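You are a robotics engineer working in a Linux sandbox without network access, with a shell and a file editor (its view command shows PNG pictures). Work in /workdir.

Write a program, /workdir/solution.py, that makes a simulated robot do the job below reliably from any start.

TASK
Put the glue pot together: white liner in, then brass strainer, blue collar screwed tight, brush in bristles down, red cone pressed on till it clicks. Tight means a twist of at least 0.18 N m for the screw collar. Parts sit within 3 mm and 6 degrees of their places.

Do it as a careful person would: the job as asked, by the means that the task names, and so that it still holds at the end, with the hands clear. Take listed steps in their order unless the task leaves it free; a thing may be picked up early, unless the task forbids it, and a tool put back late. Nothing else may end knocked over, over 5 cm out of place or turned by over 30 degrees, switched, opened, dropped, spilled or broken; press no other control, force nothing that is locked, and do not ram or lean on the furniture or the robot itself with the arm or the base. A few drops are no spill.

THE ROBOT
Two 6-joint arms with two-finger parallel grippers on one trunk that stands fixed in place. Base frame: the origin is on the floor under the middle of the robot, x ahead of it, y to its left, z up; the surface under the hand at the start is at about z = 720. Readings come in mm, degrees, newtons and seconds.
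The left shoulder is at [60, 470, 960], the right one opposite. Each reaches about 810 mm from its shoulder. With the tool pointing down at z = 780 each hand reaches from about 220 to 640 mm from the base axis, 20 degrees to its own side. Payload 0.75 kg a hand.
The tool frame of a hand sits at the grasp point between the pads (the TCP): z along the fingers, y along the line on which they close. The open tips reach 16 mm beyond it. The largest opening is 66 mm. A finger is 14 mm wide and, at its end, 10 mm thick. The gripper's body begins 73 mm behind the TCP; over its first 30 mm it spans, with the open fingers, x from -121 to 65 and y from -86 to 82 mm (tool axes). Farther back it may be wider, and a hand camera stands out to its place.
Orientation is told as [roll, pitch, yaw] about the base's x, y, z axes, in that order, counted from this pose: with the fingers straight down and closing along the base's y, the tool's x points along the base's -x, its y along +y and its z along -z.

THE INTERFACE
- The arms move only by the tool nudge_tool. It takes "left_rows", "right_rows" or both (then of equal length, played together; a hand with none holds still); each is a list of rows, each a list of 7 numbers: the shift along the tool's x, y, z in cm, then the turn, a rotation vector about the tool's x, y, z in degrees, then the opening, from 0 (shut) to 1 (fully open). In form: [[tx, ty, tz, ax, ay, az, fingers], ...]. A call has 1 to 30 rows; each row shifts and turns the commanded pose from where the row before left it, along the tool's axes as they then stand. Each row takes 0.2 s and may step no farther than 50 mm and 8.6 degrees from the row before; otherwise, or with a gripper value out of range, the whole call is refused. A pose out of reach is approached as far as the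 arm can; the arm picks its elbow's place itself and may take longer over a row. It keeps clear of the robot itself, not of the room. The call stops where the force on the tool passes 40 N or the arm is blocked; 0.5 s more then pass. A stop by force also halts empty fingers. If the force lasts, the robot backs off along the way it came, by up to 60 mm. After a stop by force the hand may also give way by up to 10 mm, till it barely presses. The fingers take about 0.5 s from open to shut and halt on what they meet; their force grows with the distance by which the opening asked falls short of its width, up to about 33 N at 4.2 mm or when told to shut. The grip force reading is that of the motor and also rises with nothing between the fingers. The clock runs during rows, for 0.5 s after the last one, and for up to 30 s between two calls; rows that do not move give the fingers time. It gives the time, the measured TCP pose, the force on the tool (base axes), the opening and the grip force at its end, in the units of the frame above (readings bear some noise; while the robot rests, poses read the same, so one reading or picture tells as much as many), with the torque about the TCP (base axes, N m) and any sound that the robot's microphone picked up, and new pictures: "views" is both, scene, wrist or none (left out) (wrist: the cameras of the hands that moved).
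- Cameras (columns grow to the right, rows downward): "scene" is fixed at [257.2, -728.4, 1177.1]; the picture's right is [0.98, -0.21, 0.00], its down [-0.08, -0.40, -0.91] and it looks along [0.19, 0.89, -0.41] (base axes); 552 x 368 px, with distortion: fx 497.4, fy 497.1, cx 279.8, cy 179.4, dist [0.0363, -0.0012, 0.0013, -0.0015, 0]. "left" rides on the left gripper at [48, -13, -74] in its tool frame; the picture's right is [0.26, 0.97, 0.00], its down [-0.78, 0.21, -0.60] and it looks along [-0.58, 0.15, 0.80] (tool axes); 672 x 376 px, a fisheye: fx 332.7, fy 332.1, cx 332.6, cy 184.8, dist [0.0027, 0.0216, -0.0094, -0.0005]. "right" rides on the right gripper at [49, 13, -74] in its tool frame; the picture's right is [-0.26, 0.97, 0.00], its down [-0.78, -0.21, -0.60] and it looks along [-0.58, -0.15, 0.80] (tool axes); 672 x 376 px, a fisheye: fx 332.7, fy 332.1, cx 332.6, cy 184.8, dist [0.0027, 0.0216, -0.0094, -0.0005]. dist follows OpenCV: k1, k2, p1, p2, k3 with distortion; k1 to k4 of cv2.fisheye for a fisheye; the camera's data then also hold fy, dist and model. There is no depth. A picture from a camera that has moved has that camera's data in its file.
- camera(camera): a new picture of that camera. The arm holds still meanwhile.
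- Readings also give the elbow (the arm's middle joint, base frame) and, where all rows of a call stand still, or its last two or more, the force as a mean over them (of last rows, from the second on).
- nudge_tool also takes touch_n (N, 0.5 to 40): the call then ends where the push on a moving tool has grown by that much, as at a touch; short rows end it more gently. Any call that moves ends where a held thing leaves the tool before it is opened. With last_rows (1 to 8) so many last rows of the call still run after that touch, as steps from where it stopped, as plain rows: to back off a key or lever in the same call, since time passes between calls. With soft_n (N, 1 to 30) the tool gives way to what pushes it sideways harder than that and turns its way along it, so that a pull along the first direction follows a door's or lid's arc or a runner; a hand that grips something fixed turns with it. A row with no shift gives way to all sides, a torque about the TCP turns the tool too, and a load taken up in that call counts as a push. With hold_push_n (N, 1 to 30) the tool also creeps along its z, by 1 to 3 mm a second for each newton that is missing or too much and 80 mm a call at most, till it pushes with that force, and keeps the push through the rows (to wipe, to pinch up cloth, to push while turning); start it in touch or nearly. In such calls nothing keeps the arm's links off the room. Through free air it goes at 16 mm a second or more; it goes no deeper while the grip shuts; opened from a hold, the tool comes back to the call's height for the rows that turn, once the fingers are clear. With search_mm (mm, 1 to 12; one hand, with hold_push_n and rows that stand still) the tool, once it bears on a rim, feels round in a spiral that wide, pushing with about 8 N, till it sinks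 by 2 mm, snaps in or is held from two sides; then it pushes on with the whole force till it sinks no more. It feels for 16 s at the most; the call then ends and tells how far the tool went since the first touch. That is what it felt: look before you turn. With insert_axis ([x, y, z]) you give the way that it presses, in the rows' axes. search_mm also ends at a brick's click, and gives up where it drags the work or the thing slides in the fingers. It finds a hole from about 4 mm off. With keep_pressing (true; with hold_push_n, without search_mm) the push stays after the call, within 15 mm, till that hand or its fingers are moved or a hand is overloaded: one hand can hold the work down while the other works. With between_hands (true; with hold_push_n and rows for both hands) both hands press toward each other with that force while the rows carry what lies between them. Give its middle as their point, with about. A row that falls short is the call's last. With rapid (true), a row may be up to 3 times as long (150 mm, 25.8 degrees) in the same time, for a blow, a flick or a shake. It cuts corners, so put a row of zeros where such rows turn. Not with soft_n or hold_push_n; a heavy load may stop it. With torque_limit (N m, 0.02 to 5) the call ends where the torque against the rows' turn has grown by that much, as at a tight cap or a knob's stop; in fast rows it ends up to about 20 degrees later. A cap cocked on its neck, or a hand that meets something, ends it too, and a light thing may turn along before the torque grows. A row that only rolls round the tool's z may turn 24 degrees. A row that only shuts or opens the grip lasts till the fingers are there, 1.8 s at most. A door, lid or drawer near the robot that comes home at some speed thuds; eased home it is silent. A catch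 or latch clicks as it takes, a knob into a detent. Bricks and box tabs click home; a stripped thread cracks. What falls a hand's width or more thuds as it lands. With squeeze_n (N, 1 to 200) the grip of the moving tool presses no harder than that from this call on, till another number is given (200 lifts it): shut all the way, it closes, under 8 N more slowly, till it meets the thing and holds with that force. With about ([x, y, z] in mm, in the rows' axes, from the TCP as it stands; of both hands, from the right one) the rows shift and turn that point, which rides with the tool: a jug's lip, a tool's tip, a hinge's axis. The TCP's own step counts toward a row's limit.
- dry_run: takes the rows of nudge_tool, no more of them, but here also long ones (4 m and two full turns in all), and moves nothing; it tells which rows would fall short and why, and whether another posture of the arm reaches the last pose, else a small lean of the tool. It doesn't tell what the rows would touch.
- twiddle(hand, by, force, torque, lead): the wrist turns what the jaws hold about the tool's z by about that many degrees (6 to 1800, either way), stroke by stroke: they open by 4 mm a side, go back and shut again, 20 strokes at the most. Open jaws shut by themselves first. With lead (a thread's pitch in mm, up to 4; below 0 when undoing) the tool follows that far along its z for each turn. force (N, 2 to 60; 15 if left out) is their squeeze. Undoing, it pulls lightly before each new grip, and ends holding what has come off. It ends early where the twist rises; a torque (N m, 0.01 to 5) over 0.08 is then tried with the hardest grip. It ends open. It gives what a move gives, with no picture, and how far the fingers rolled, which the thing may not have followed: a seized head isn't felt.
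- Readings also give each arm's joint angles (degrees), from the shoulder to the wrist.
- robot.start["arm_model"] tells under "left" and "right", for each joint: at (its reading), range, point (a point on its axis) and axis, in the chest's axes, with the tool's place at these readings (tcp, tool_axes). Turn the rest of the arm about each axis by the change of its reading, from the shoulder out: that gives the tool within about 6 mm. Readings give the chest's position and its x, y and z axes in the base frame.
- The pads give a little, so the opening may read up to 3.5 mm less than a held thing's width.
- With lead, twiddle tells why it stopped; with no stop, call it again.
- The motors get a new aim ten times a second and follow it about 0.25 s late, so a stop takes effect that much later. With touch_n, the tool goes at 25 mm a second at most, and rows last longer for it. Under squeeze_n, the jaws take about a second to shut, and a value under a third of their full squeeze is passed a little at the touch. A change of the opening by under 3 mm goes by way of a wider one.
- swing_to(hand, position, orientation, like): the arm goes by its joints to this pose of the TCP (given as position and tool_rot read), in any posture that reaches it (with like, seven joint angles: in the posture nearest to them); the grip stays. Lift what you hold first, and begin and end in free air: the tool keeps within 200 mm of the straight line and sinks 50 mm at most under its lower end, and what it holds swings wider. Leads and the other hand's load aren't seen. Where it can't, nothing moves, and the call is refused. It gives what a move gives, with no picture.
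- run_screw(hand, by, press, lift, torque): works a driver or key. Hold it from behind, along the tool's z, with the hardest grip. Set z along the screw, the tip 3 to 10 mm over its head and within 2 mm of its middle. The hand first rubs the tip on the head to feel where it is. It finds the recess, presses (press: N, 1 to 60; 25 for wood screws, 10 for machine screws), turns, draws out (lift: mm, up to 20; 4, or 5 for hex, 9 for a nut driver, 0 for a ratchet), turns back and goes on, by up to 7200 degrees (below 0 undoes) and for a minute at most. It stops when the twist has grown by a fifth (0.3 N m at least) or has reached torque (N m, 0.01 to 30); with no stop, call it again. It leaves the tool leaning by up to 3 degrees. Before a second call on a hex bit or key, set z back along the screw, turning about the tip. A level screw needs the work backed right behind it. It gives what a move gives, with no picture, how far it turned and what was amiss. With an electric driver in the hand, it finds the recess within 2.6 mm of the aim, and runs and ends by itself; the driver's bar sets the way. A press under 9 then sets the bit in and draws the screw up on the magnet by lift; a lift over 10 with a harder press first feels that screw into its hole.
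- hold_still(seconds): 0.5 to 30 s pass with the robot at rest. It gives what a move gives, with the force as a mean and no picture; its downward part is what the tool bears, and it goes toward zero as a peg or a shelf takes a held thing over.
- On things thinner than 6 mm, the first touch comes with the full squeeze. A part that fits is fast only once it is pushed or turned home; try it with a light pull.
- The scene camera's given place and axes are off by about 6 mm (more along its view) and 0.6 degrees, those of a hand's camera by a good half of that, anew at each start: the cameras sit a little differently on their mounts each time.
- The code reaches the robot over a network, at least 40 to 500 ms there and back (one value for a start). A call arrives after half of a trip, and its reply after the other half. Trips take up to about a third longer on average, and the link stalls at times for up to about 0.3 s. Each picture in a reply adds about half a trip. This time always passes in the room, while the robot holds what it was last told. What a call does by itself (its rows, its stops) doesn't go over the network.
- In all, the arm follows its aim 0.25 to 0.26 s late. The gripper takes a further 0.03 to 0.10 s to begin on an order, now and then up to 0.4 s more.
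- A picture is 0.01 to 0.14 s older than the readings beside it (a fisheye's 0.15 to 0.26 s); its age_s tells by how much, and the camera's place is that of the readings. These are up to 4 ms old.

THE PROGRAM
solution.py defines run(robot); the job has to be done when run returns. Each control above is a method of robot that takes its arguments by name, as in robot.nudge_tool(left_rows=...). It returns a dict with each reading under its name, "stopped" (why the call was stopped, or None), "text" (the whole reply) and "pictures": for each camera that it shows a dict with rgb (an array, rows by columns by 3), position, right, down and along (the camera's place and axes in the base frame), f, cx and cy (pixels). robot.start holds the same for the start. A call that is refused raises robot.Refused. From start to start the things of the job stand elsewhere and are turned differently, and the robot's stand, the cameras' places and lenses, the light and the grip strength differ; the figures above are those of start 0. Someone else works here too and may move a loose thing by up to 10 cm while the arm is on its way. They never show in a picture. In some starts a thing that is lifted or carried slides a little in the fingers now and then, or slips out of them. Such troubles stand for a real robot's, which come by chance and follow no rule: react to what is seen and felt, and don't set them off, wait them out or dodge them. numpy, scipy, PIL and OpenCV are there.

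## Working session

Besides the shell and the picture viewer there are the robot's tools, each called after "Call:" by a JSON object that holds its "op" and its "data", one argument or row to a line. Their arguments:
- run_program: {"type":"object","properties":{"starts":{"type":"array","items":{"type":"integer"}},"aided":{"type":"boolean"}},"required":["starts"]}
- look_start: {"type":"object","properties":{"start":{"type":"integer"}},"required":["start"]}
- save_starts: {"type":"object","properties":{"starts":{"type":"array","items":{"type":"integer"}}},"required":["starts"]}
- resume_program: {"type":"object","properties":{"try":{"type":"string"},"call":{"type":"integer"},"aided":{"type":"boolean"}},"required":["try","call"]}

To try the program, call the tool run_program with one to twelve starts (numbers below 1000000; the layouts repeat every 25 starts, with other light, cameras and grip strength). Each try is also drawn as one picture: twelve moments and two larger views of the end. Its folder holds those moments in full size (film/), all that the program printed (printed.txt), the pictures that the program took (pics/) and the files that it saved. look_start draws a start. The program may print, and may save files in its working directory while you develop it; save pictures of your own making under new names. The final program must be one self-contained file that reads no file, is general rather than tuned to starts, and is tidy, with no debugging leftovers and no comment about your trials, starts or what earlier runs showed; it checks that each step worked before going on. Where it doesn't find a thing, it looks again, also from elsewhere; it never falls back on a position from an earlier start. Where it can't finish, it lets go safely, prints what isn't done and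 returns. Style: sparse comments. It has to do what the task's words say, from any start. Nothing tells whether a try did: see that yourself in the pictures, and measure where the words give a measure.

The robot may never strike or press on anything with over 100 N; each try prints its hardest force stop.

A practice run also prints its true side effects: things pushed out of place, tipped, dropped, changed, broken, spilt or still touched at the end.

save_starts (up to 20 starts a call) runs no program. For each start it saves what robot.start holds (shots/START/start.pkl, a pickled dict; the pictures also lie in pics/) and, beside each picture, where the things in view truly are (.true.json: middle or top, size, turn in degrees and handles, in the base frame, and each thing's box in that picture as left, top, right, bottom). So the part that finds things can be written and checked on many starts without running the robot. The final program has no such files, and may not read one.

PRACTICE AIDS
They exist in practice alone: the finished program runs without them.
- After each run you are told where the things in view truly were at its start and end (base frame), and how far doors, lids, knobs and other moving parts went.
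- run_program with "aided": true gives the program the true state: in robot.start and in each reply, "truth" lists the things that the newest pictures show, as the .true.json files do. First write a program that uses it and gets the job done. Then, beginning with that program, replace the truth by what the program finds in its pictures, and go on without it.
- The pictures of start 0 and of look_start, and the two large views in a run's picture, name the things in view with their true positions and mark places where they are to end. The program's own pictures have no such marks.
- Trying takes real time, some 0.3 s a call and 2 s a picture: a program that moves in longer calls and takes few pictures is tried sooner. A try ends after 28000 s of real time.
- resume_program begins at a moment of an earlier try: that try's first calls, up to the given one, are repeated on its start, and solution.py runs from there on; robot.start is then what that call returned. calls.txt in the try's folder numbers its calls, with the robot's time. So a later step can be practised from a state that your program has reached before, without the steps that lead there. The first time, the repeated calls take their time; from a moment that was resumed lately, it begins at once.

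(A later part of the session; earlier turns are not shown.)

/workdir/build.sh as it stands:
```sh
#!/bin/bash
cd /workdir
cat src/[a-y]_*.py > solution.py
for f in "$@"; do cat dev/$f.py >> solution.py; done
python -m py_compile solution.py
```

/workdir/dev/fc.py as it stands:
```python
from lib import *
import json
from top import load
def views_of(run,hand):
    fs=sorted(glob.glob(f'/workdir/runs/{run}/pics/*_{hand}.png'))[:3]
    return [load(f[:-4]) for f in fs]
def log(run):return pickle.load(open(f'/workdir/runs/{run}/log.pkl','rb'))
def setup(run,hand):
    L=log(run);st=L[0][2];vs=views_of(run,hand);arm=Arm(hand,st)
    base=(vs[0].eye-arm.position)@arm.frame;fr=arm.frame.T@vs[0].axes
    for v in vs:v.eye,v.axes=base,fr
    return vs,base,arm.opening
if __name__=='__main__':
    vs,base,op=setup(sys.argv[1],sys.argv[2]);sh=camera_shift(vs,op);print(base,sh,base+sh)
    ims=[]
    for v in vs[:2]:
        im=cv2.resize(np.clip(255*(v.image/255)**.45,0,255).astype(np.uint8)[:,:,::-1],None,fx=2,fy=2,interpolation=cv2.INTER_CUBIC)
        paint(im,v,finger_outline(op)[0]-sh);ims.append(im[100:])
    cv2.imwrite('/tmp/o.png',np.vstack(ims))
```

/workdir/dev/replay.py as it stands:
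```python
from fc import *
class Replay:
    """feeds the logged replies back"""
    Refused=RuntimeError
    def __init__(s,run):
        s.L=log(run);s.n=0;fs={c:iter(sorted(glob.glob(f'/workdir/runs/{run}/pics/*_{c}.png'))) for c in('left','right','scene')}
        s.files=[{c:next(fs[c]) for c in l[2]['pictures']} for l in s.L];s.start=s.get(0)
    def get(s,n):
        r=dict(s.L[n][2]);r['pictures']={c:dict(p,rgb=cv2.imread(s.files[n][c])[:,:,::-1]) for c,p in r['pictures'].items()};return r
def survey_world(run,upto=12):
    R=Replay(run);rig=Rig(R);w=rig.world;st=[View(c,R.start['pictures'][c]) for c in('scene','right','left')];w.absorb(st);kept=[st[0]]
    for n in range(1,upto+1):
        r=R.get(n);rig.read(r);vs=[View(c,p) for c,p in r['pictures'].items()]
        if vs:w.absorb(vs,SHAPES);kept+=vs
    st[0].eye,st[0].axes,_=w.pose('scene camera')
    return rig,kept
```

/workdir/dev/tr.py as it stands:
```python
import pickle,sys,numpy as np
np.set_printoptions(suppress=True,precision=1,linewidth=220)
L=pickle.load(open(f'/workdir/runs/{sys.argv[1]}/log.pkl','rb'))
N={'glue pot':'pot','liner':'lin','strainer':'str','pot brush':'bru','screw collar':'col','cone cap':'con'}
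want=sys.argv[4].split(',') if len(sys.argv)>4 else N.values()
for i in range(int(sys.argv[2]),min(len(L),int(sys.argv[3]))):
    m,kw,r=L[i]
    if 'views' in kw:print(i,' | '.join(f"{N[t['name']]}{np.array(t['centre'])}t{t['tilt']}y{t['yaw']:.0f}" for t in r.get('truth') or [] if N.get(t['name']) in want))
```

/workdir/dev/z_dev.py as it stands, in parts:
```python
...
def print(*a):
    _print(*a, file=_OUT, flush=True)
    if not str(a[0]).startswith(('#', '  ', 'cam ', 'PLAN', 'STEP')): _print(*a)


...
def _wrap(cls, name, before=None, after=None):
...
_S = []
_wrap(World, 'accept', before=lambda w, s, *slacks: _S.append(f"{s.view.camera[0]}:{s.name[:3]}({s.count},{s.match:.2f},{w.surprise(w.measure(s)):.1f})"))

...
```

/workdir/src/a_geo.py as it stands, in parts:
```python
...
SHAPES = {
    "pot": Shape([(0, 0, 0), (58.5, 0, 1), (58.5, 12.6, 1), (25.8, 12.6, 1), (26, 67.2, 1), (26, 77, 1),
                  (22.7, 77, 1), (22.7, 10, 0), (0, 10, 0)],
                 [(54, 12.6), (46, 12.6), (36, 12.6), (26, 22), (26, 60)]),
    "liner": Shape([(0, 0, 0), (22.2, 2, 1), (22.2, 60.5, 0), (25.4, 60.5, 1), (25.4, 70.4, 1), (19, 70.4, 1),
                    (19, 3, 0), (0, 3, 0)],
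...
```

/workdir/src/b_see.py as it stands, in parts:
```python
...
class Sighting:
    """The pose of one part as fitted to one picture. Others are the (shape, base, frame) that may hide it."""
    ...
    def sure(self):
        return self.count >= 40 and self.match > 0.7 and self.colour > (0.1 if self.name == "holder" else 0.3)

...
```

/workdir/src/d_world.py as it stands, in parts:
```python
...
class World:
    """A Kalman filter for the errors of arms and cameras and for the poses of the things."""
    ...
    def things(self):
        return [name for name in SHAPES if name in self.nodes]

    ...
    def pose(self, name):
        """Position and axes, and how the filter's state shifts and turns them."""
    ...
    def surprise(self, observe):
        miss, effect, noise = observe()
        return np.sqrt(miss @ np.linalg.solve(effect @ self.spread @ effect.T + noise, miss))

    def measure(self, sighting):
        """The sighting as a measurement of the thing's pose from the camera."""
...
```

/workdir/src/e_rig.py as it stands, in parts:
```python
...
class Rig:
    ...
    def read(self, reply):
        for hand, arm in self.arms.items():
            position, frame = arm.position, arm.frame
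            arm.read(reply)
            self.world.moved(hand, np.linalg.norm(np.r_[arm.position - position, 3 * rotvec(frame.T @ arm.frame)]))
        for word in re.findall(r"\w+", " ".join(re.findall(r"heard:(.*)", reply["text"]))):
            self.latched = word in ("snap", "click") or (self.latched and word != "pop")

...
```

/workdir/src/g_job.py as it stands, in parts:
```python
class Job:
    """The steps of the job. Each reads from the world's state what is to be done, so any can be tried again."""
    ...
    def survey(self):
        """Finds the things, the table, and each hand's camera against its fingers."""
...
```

```bash
cd /workdir; python - <<'E'
s=open('dev/z_dev.py').read()
s=s.replace('''before=lambda w, s, *slacks: _S.append(f"{s.view.camera[0]}:{s.name[:3]}({s.count},{s.match:.2f},{w.surprise(w.measure(s)):.1f})"))''','''before=lambda w, s, o, *slacks: _S.append(f"{s.view.camera[0]}:{s.name[:3]}({s.count},{s.match:.2f},{w.surprise(o):.1f})"))
_wrap(World, 'unsettle', before=lambda w: _S.append('UNSETTLE'))
_wrap(World, 'relocate', before=lambda w, s, o: s.name in w.nodes and _S.append(f'STRAY{w.surprise(o):.1f}'))''')
open('dev/z_dev.py','w').write(s)
E
cd dev; cat > sv.py <<'E'
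from replay import *
S=[]
def hook():
    a,u,r=World.accept,World.unsettle,World.relocate
    def acc(w,s,o,*k):S.append(f"{s.view.camera[0]}:{s.name[:3]}({s.count},{s.match:.2f},{w.surprise(o):.1f})");return a(w,s,o,*k)
    def uns(w):S.append('UNSETTLE');return u(w)
    def rel(w,s,o):
        if s.name in w.nodes:S.append(f'STRAY{w.surprise(o):.1f}')
        return r(w,s,o)
    World.accept,World.unsettle,World.relocate=acc,uns,rel
class Bot:
    Refused=RuntimeError
    def __init__(s,run):s.R=Replay(run);s.start=s.R.start;s.n=0
    def nudge_tool(s,**k):
        # advance to the next picture reply, or to just before it
        if 'views' in k:
            s.n+=1
            while not s.R.L[s.n][2]['pictures']:s.n+=1
        else:
            while not s.R.L[s.n+1][2]['pictures']:s.n+=1
        return s.R.get(s.n)
def errs(j,R):
    T={}
    for l in R.L[:13]:
        for t in l[2].get('truth') or []:
            if t['name'] in NAMES:T[NAMES[t['name']]]=np.array(t['centre'])
    w=j.world;return {n:T[n]-w.pose(n)[0]-w.pose(n)[1][:,2]*SHAPES[n].height/2 for n in w.things() if n in T}
if __name__=='__main__':
  hook()
  for run in sys.argv[1:]:
    S.clear();b=Bot(run);j=Job(b);j.survey();e=errs(j,b.R);m=np.mean(list(e.values()),0)
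    print(run,len(e),'mean',m.round(1),'spread',round(max(np.abs(v-m).max() for v in e.values()),1),[s for s in S if s[0] in 'US'],flush=True)
    if len(sys.argv)==2:print(' '.join(S))
E
OMP_NUM_THREADS=1 python sv.py 022_start6
```

```text
022_start6 7 mean [-3.5  2.   3.6] spread 1.8 []
s:pot(190,0.92,1.1) s:lin(75,0.97,0.8) s:str(83,0.90,2.0) s:col(119,0.92,2.0) s:bru(74,0.96,2.9) s:con(54,1.00,1.1) l:lin(106,0.99,1.3) l:col(127,0.90,3.5) r:lin(72,0.71,1.9) r:col(143,0.82,1.6) r:bru(74,0.89,2.6) r:con(55,1.00,1.2) l:pot(278,0.81,1.4) l:lin(147,0.87,2.5) l:str(58,0.92,2.8) l:bru(83,0.86,2.5) l:hol(118,0.87,1.6) l:pot(236,0.88,1.8) l:lin(155,0.90,1.2) l:str(86,0.88,2.1) l:col(84,0.86,1.6) l:bru(65,0.80,2.0) l:con(31,0.93,1.5) l:hol(90,0.88,1.5) r:pot(69,0.86,2.0) r:bru(55,0.74,1.7) r:con(67,0.99,1.9) r:pot(198,0.77,1.0) r:lin(71,0.73,0.9) r:str(74,0.66,1.6) r:col(120,0.81,1.3) r:bru(68,0.83,3.2) r:con(60,1.00,3.1) r:hol(76,0.72,1.8)
```

```bash
cd /workdir/dev; (OMP_NUM_THREADS=1 python sv.py 019_start0 019_start11 019_start13 021_start0 021_start8 021_start11 021_start18 > /tmp/a.txt &  OMP_NUM_THREADS=1 python sv.py 021_start12 021_start20 022_start11 022_start18 022_start8 022_start16 022_start24 > /tmp/b.txt; wait); cat /tmp/a.txt /tmp/b.txt; cat > sv2.py <<'E'
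from sv import *
hook()
f=Sighting.fair
b=Bot('022_start6');j=Job(b)
Sighting.fair=lambda s:s.count>=25 and s.match>.55 and (s.reach!=16 or s.sure())
j.survey();e=errs(j,b.R);print(e);print(' '.join(S))
E
OMP_NUM_THREADS=1 python sv2.py
```

```text
019_start0 7 mean [ 3.  -0.2  1. ] spread 1.0 []
019_start11 7 mean [ 2.9 -4.5  0.1] spread 6.9 ['STRAY8.5', 'STRAY10.8', 'STRAY11.6', 'STRAY5.0']
019_start13 7 mean [ 4.1 -2.3  1. ] spread 2.8 []
021_start0 7 mean [ 3.  -0.   1.1] spread 1.0 []
021_start8 7 mean [ 0.9  4.4 -0.6] spread 3.0 []
021_start11 7 mean [ 3.1 -4.3 -0.5] spread 7.0 ['STRAY8.5', 'STRAY11.6', 'STRAY12.3', 'STRAY5.4']
021_start18 7 mean [-3.8 -1.   0.9] spread 0.8 []
021_start12 7 mean [3.9 1.4 2.7] spread 0.7 []
021_start20 7 mean [-4.2  2.5  0.1] spread 2.2 []
022_start11 7 mean [ 2.7 -4.6 -0.1] spread 7.1 ['STRAY8.5', 'STRAY10.9', 'STRAY11.7', 'STRAY5.4']
022_start18 7 mean [-3.3 -0.4  0.8] spread 0.7 []
022_start8 7 mean [ 1.4  4.2 -0.7] spread 2.7 []
022_start16 7 mean [-2.2 -3.3  0.2] spread 1.2 ['STRAY5.2']
022_start24 7 mean [4.2 0.2 1.9] spread 0.5 []
{'pot': array([-5.17, -0.27,  3.98]), 'liner': array([-5.81, -1.44,  3.3 ]), 'strainer': array([-6.7 , -0.09,  3.83]), 'collar': array([-3.72, -0.27,  3.76]), 'brush': array([-4.46,  0.8 ,  3.83]), 'cone': array([-3.28,  0.36,  3.52]), 'holder': array([-14.84, -26.48,  14.84])}
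s:pot(190,0.92,1.1) s:lin(75,0.97,0.8) s:str(83,0.90,2.0) s:col(119,0.92,2.0) s:bru(74,0.96,2.9) s:con(54,1.00,1.1) l:pot(41,0.59,2.0) STRAY7.3 l:lin(105,1.00,2.9) r:pot(101,0.67,1.9) r:col(143,0.83,3.7) r:bru(74,0.87,2.5) r:con(54,1.00,1.5) STRAY10.0 r:lin(96,0.77,1.7) l:hol(119,0.93,4.6) UNSETTLE STRAY2.4 l:lin(146,0.84,2.4) STRAY3.9 l:bru(84,0.89,3.9) STRAY2.3 l:str(58,0.94,2.3) STRAY2.7 l:pot(278,0.81,2.7) l:pot(235,0.88,2.5) l:lin(155,0.90,1.5) l:str(86,0.89,2.1) l:col(84,0.85,1.0) l:bru(65,0.81,2.4) l:con(31,0.93,1.5) r:pot(68,0.85,1.4) r:bru(53,0.78,2.0) r:con(67,0.99,2.3) r:pot(198,0.76,1.1) r:lin(71,0.72,1.1) r:str(74,0.66,1.7) r:col(122,0.81,1.0) r:bru(68,0.83,3.3) r:con(60,1.00,3.0) r:hol(71,0.57,3.0)
```

```bash
cd /workdir; ./build.sh z_dev; grep -v "^    see\|^        \|  STATE\|miss" runs/022_start18/debug.txt | cut -c1-170 | grep -B6 -A24 "^With"; python dev/tr.py 022_start18 40 62 str
```

```text
#38 t135.7 nudge r n11  p[413.    3.  811.4] F[0.3 0.6 2.4] Tz0.01 op65.8/0.0 
#39 t138.1 nudge r n9  p[416.6   5.2 812.1] F[-0.4 -1.4  1.7] Tz0.04 op65.8/0.0 
#40 t140.6 nudge r n9  p[415.   4. 812.] F[2.  1.5 2.8] Tz0.02 op65.8/0.2 
#42 t144.1 nudge r n6  p[414.    4.6 788.7] F[2.2 2.3 2.9] Tz0.02 op65.8/0.0 
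#44 t146.8 nudge r n2  p[413.8   3.9 786.5] F[-0.6 -0.9  4.5] Tz-0.01 op47.6/32.8 
#45 t149.2 nudge r n6  p[415.3   5.7 817. ] F[-1.1 -2.5 -0.3] Tz0.05 op0.1/25.8 ['stopped in row 6 (right hand): the held thing left the tool; the commanded pose is now t
With the strainer: stopped in row 6 (right hand): the held thing left the tool; the commanded pose is now the measured one.
#46 t155.6 nudge r n25  p[415.4   5.7 817.4] F[-0.9 -1.9  0.2] Tz0.02 op66.1/0.1 
STEP find strainer
PLAN strainer right tilt 20 cost 24 heading 50
STEP pick strainer right
#48 t167.8 nudge r n13  p[399.3 -11.5 840.4] F[1.7 2.2 3.5] Tz-0.01 op66.1/0.2 
#50 t172.2 nudge r n11  p[412.9   5.7 809.5] F[-0.2 -1.1  1.9] Tz0.0 op66.1/0.1 
#52 t175.5 nudge r n6  p[413.3   6.6 790.3] F[0.5 0.  2.9] Tz-0.05 op66.1/0.1 
#54 t178.2 nudge r n2  p[413.8   6.7 789.2] F[3.4 3.7 6.9] Tz0.0 op46.9/33.1 
#55 t180.1 nudge r n6  p[411.8   7.2 813.4] F[ 0.6  0.  -5. ] Tz0.0 op46.9/33.2 
STEP insert strainer right
#57 t186.3 nudge r n19  p[ 548.8 -102.3  905.4] F[1.8 2.7 3.5] Tz0.06 op46.9/33.2 
#59 t190.5 nudge r n9  p[548.1 -99.5 885.2] F[2.2 0.7 3.2] Tz0.03 op46.9/33.1 
    seating strainer [67.8  0.2  0.2]
#61 t199.0 nudge r n28 hold_p=5 p[548.3 -99.  822.2] F[1.4 0.9 8.6] Tz-0.06 op46.9/32.6 
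    seating strainer [6.1 1.1 0.5]
    seating strainer [5.4 1.  0.4]
#63 t203.1 nudge r n2  p[548.3 -98.7 822.7] F[-1.8 -2.3 -1.8] Tz0.0 op65.9/0.1 
#64 t205.1 nudge r n7  p[544.6 -99.5 849.7] F[-0.8 -0.8 -5.4] Tz0.0 op65.9/0.0 
    seating strainer [-0.7  0.7  0.1]
STEP slide_pot
PLAN pot right tilt 10 cost 20 heading 40
#66 t211.1 nudge r n11  p[ 539.8 -106.8  858.5] F[2.  2.3 3.2] Tz-0.02 op65.9/0.1 
#68 t215.6 nudge r n12  p[547.4 -99.3 839.8] F[3.5 2.6 2.8] Tz0.01 op65.9/0.0 
#70 t220.3 nudge r n12  p[549.7 -99.6 781.5] F[2.7 1.4 3.1] Tz0.03 op65.9/0.0 
41 str[410.   9. 755.]t0y-63
43 str[410.   9. 755.]t0y-63
47 str[409.  11. 755.]t0y-55
49 str[409.  11. 755.]t0y-55
51 str[409.  11. 755.]t0y-55
53 str[409.  11. 755.]t0y-55
56 str[408.  12. 780.]t0y-56
58 str[ 545. -100.  869.]t0y-65
60 str[545. -97. 849.]t0y-66
```

Call:
{"op": "run_program", "data": {
  "starts": [6,11,18,8],
  "aided": true
}}

```text
start 6: the program ran to its end; ended at 703 s after 217 calls; force stops 0; side effects: none; picture: runs/023_start6/film.png
truly, at the start (base frame, mm): glue pot middle [403.0, 88.0, 759.0], turned -106.0 degrees; liner middle [422.0, 307.0, 755.0], turned -93.0 degrees; strainer middle [536.0, 210.0, 755.0], turned -38.0 degrees; pot brush middle [553.0, 15.0, 777.0], turned -25.0 degrees; screw collar middle [445.0, -53.0, 740.0], turned 86.0 degrees; cone cap middle [482.0, -151.0, 748.0], turned -166.0 degrees; gluer switch middle [632.0, 355.0, 831.0], turned to -45.0 degrees (shut -45.0, open 45.0); belt switch middle [632.0, 412.0, 831.0], turned to -45.0 degrees (shut -45.0, open 45.0); belt speed dial middle [632.0, 469.0, 831.0], turned to -45.0 degrees (shut -45.0, open 45.0); heater switch middle [632.0, 526.0, 831.0], turned to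 -45.0 degrees (shut -45.0, open 45.0); brush holder middle [542.0, 90.0, 749.0], turned -90.0 degrees; temperature dial middle [632.0, 583.0, 831.0], turned to 0.0 degrees (shut -45.0, open 45.0)
truly, at the end (base frame, mm): glue pot middle [411.0, 105.0, 759.0], turned -92.0 degrees; screw collar middle [411.0, 105.0, 810.0], turned 143.0 degrees; cone cap middle [411.0, 105.0, 849.0], turned 126.0 degrees; belt switch middle [632.0, 412.0, 831.0], turned to -45.0 degrees (shut -45.0, open 45.0); gluer switch middle [632.0, 355.0, 831.0], turned to -45.0 degrees (shut -45.0, open 45.0); belt speed dial middle [632.0, 469.0, 831.0], turned to -45.0 degrees (shut -45.0, open 45.0); heater switch middle [632.0, 526.0, 831.0], turned to -45.0 degrees (shut -45.0, open 45.0); temperature dial middle [632.0, 583.0, 831.0], turned to 0.0 degrees (shut -45.0, open 45.0); brush holder middle [542.0, 90.0, 749.0], turned -90.0 degrees
truly, parts that move: gluer switch turns from -45 (shut) to 45 (open) degrees: -45 at the start, -45 to -45 on the way, -45 at the end; belt switch turns from -45 (shut) to 45 (open) degrees: -45 at the start, -45 to -45 on the way, -45 at the end; belt speed dial turns from -45 (shut) to 45 (open) degrees: -45 at the start, -45 to -45 on the way, -45 at the end; heater switch turns from -45 (shut) to 45 (open) degrees: -45 at the start, -45 to -45 on the way, -45 at the end; temperature dial turns from -45 (shut) to 45 (open) degrees: 0 at the start, 0 to 0 on the way, 0 at the end
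With the strainer: the strainer does not show.
The glue pot is put together.
real 1364 cpu 150 calls 217

start 11: the program ran to its end; ended at 543 s after 182 calls; force stops 0; side effects: none; picture: runs/023_start11/film.png
truly, at the start (base frame, mm): glue pot middle [379.0, -77.0, 759.0], turned -100.0 degrees; liner middle [459.0, 164.0, 755.0], turned 119.0 degrees; strainer middle [453.0, 51.0, 755.0], turned 101.0 degrees; pot brush middle [503.0, -78.0, 785.0], turned 73.0 degrees; screw collar middle [384.0, -217.0, 740.0], turned -94.0 degrees; cone cap middle [506.0, -253.0, 748.0], turned 42.0 degrees; brush holder middle [498.0, -56.0, 749.0], turned -99.0 degrees; gluer switch middle [632.0, 205.0, 831.0], turned to -45.0 degrees (shut -45.0, open 45.0); belt switch middle [632.0, 262.0, 831.0], turned to -45.0 degrees (shut -45.0, open 45.0); belt speed dial middle [632.0, 319.0, 831.0], turned to -45.0 degrees (shut -45.0, open 45.0)
truly, at the end (base frame, mm): glue pot middle [379.0, -77.0, 759.0], turned -100.0 degrees; screw collar middle [379.0, -77.0, 810.0], turned -100.0 degrees; cone cap middle [379.0, -77.0, 849.0], turned 63.0 degrees; heater switch middle [632.0, 376.0, 831.0], turned to -45.0 degrees (shut -45.0, open 45.0); belt speed dial middle [632.0, 319.0, 831.0], turned to -45.0 degrees (shut -45.0, open 45.0); temperature dial middle [632.0, 433.0, 831.0], turned to 0.0 degrees (shut -45.0, open 45.0); belt switch middle [632.0, 262.0, 831.0], turned to -45.0 degrees (shut -45.0, open 45.0); gluer switch middle [632.0, 205.0, 831.0], turned to -45.0 degrees (shut -45.0, open 45.0); brush holder middle [499.0, -55.0, 749.0], turned -99.0 degrees
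truly, parts that move: gluer switch turns from -45 (shut) to 45 (open) degrees: -45 at the start, -45 to -45 on the way, -45 at the end; belt switch turns from -45 (shut) to 45 (open) degrees: -45 at the start, -45 to -45 on the way, -45 at the end; belt speed dial turns from -45 (shut) to 45 (open) degrees: -45 at the start, -45 to -45 on the way, -45 at the end; heater switch turns from -45 (shut) to 45 (open) degrees: -45 at the start, -45 to -45 on the way, -45 at the end; temperature dial turns from -45 (shut) to 45 (open) degrees: 0 at the start, 0 to 0 on the way, 0 at the end
The glue pot is put together.
real 1106 cpu 134 calls 182

start 18: the program ran to its end; ended at 593 s after 204 calls; force stops 0; side effects: none; picture: runs/023_start18/film.png
truly, at the start (base frame, mm): glue pot middle [544.0, -97.0, 759.0], turned -109.0 degrees; liner middle [530.0, 134.0, 755.0], turned -128.0 degrees; strainer middle [410.0, 9.0, 755.0], turned -63.0 degrees; pot brush middle [353.0, 90.0, 777.0], turned 51.0 degrees; screw collar middle [433.0, 181.0, 740.0], turned 146.0 degrees; cone cap middle [413.0, -143.0, 748.0], turned -103.0 degrees; brush holder middle [542.0, 40.0, 749.0], turned -90.0 degrees; gluer switch middle [632.0, 305.0, 831.0], turned to -45.0 degrees (shut -45.0, open 45.0); belt switch middle [632.0, 362.0, 831.0], turned to -45.0 degrees (shut -45.0, open 45.0)
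truly, at the end (base frame, mm): glue pot middle [520.0, -117.0, 759.0], turned -112.0 degrees; screw collar middle [520.0, -117.0, 810.0], turned 124.0 degrees; cone cap middle [520.0, -117.0, 849.0], turned -119.0 degrees; belt switch middle [632.0, 362.0, 831.0], turned to -45.0 degrees (shut -45.0, open 45.0); belt speed dial middle [632.0, 419.0, 831.0], turned to -45.0 degrees (shut -45.0, open 45.0); gluer switch middle [632.0, 305.0, 831.0], turned to -45.0 degrees (shut -45.0, open 45.0); heater switch middle [632.0, 476.0, 831.0], turned to -45.0 degrees (shut -45.0, open 45.0); temperature dial middle [632.0, 533.0, 831.0], turned to 0.0 degrees (shut -45.0, open 45.0)
truly, parts that move: gluer switch turns from -45 (shut) to 45 (open) degrees: -45 at the start, -45 to -45 on the way, -45 at the end; belt switch turns from -45 (shut) to 45 (open) degrees: -45 at the start, -45 to -45 on the way, -45 at the end; temperature dial turns from -45 (shut) to 45 (open) degrees: 0 at the start, 0 to 0 on the way, 0 at the end; belt speed dial turns from -45 (shut) to 45 (open) degrees: -45 at the start, -45 to -45 on the way, -45 at the end; heater switch turns from -45 (shut) to 45 (open) degrees: -45 at the start, -45 to -45 on the way, -45 at the end; glue roller turns from 0 (shut) to 360 (open) degrees: 0 at the start, 0 to 0 on the way, 0 at the end
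The glue pot is put together.
real 1179 cpu 115 calls 204

start 8: the program ran to its end; ended at 666 s after 199 calls; force stops 0; side effects: none; picture: runs/023_start8/film.png
truly, at the start (base frame, mm): glue pot middle [486.0, -71.0, 759.0], turned -2.0 degrees; liner middle [488.0, 180.0, 755.0], turned 74.0 degrees; strainer middle [581.0, 76.0, 755.0], turned 62.0 degrees; pot brush middle [498.0, 107.0, 777.0], turned 3.0 degrees; screw collar middle [502.0, -270.0, 740.0], turned 59.0 degrees; cone cap middle [613.0, -89.0, 748.0], turned -78.0 degrees; brush holder middle [592.0, -10.0, 749.0], turned -90.0 degrees; gluer switch middle [682.0, 255.0, 831.0], turned to -45.0 degrees (shut -45.0, open 45.0)
truly, at the end (base frame, mm): glue pot middle [487.0, -66.0, 759.0], turned -7.0 degrees; screw collar middle [487.0, -66.0, 810.0], turned 50.0 degrees; cone cap middle [487.0, -66.0, 849.0], turned -80.0 degrees; belt speed dial middle [682.0, 369.0, 831.0], turned to -45.0 degrees (shut -45.0, open 45.0); heater switch middle [682.0, 426.0, 831.0], turned to -45.0 degrees (shut -45.0, open 45.0); belt switch middle [682.0, 312.0, 831.0], turned to -45.0 degrees (shut -45.0, open 45.0); temperature dial middle [682.0, 483.0, 831.0], turned to 0.0 degrees (shut -45.0, open 45.0); gluer switch middle [682.0, 255.0, 831.0], turned to -45.0 degrees (shut -45.0, open 45.0)
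truly, parts that move: gluer switch turns from -45 (shut) to 45 (open) degrees: -45 at the start, -45 to -45 on the way, -45 at the end; belt speed dial turns from -45 (shut) to 45 (open) degrees: -45 at the start, -45 to -45 on the way, -45 at the end; heater switch turns from -45 (shut) to 45 (open) degrees: -45 at the start, -45 to -45 on the way, -45 at the end; belt switch turns from -45 (shut) to 45 (open) degrees: -45 at the start, -45 to -45 on the way, -45 at the end; temperature dial turns from -45 (shut) to 45 (open) degrees: 0 at the start, 0 to 0 on the way, 0 at the end
The glue pot is put together.
real 1275 cpu 129 calls 199
```

```bash
cd /workdir && ls && wc -l src/*.py && cat build.sh && ls runs | tail -20
```

```text
__pycache__
bak
build.sh
dev
pics
runs
shots
solution.py
src
start0
  294 src/a_geo.py
  323 src/b_see.py
   59 src/c_arm.py
  277 src/d_world.py
  189 src/e_rig.py
  139 src/f_plan.py
  435 src/g_job.py
 1716 total
#!/bin/bash
cd /workdir
cat src/[a-y]_*.py > solution.py
for f in "$@"; do cat dev/$f.py >> solution.py; done
python -m py_compile solution.py
019_start0
019_start11
019_start13
020_start8
021_start0
021_start11
021_start12
021_start18
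021_start20
021_start8
022_start11
022_start16
022_start18
022_start24
022_start6
022_start8
023_start11
023_start18
023_start6
023_start8
```

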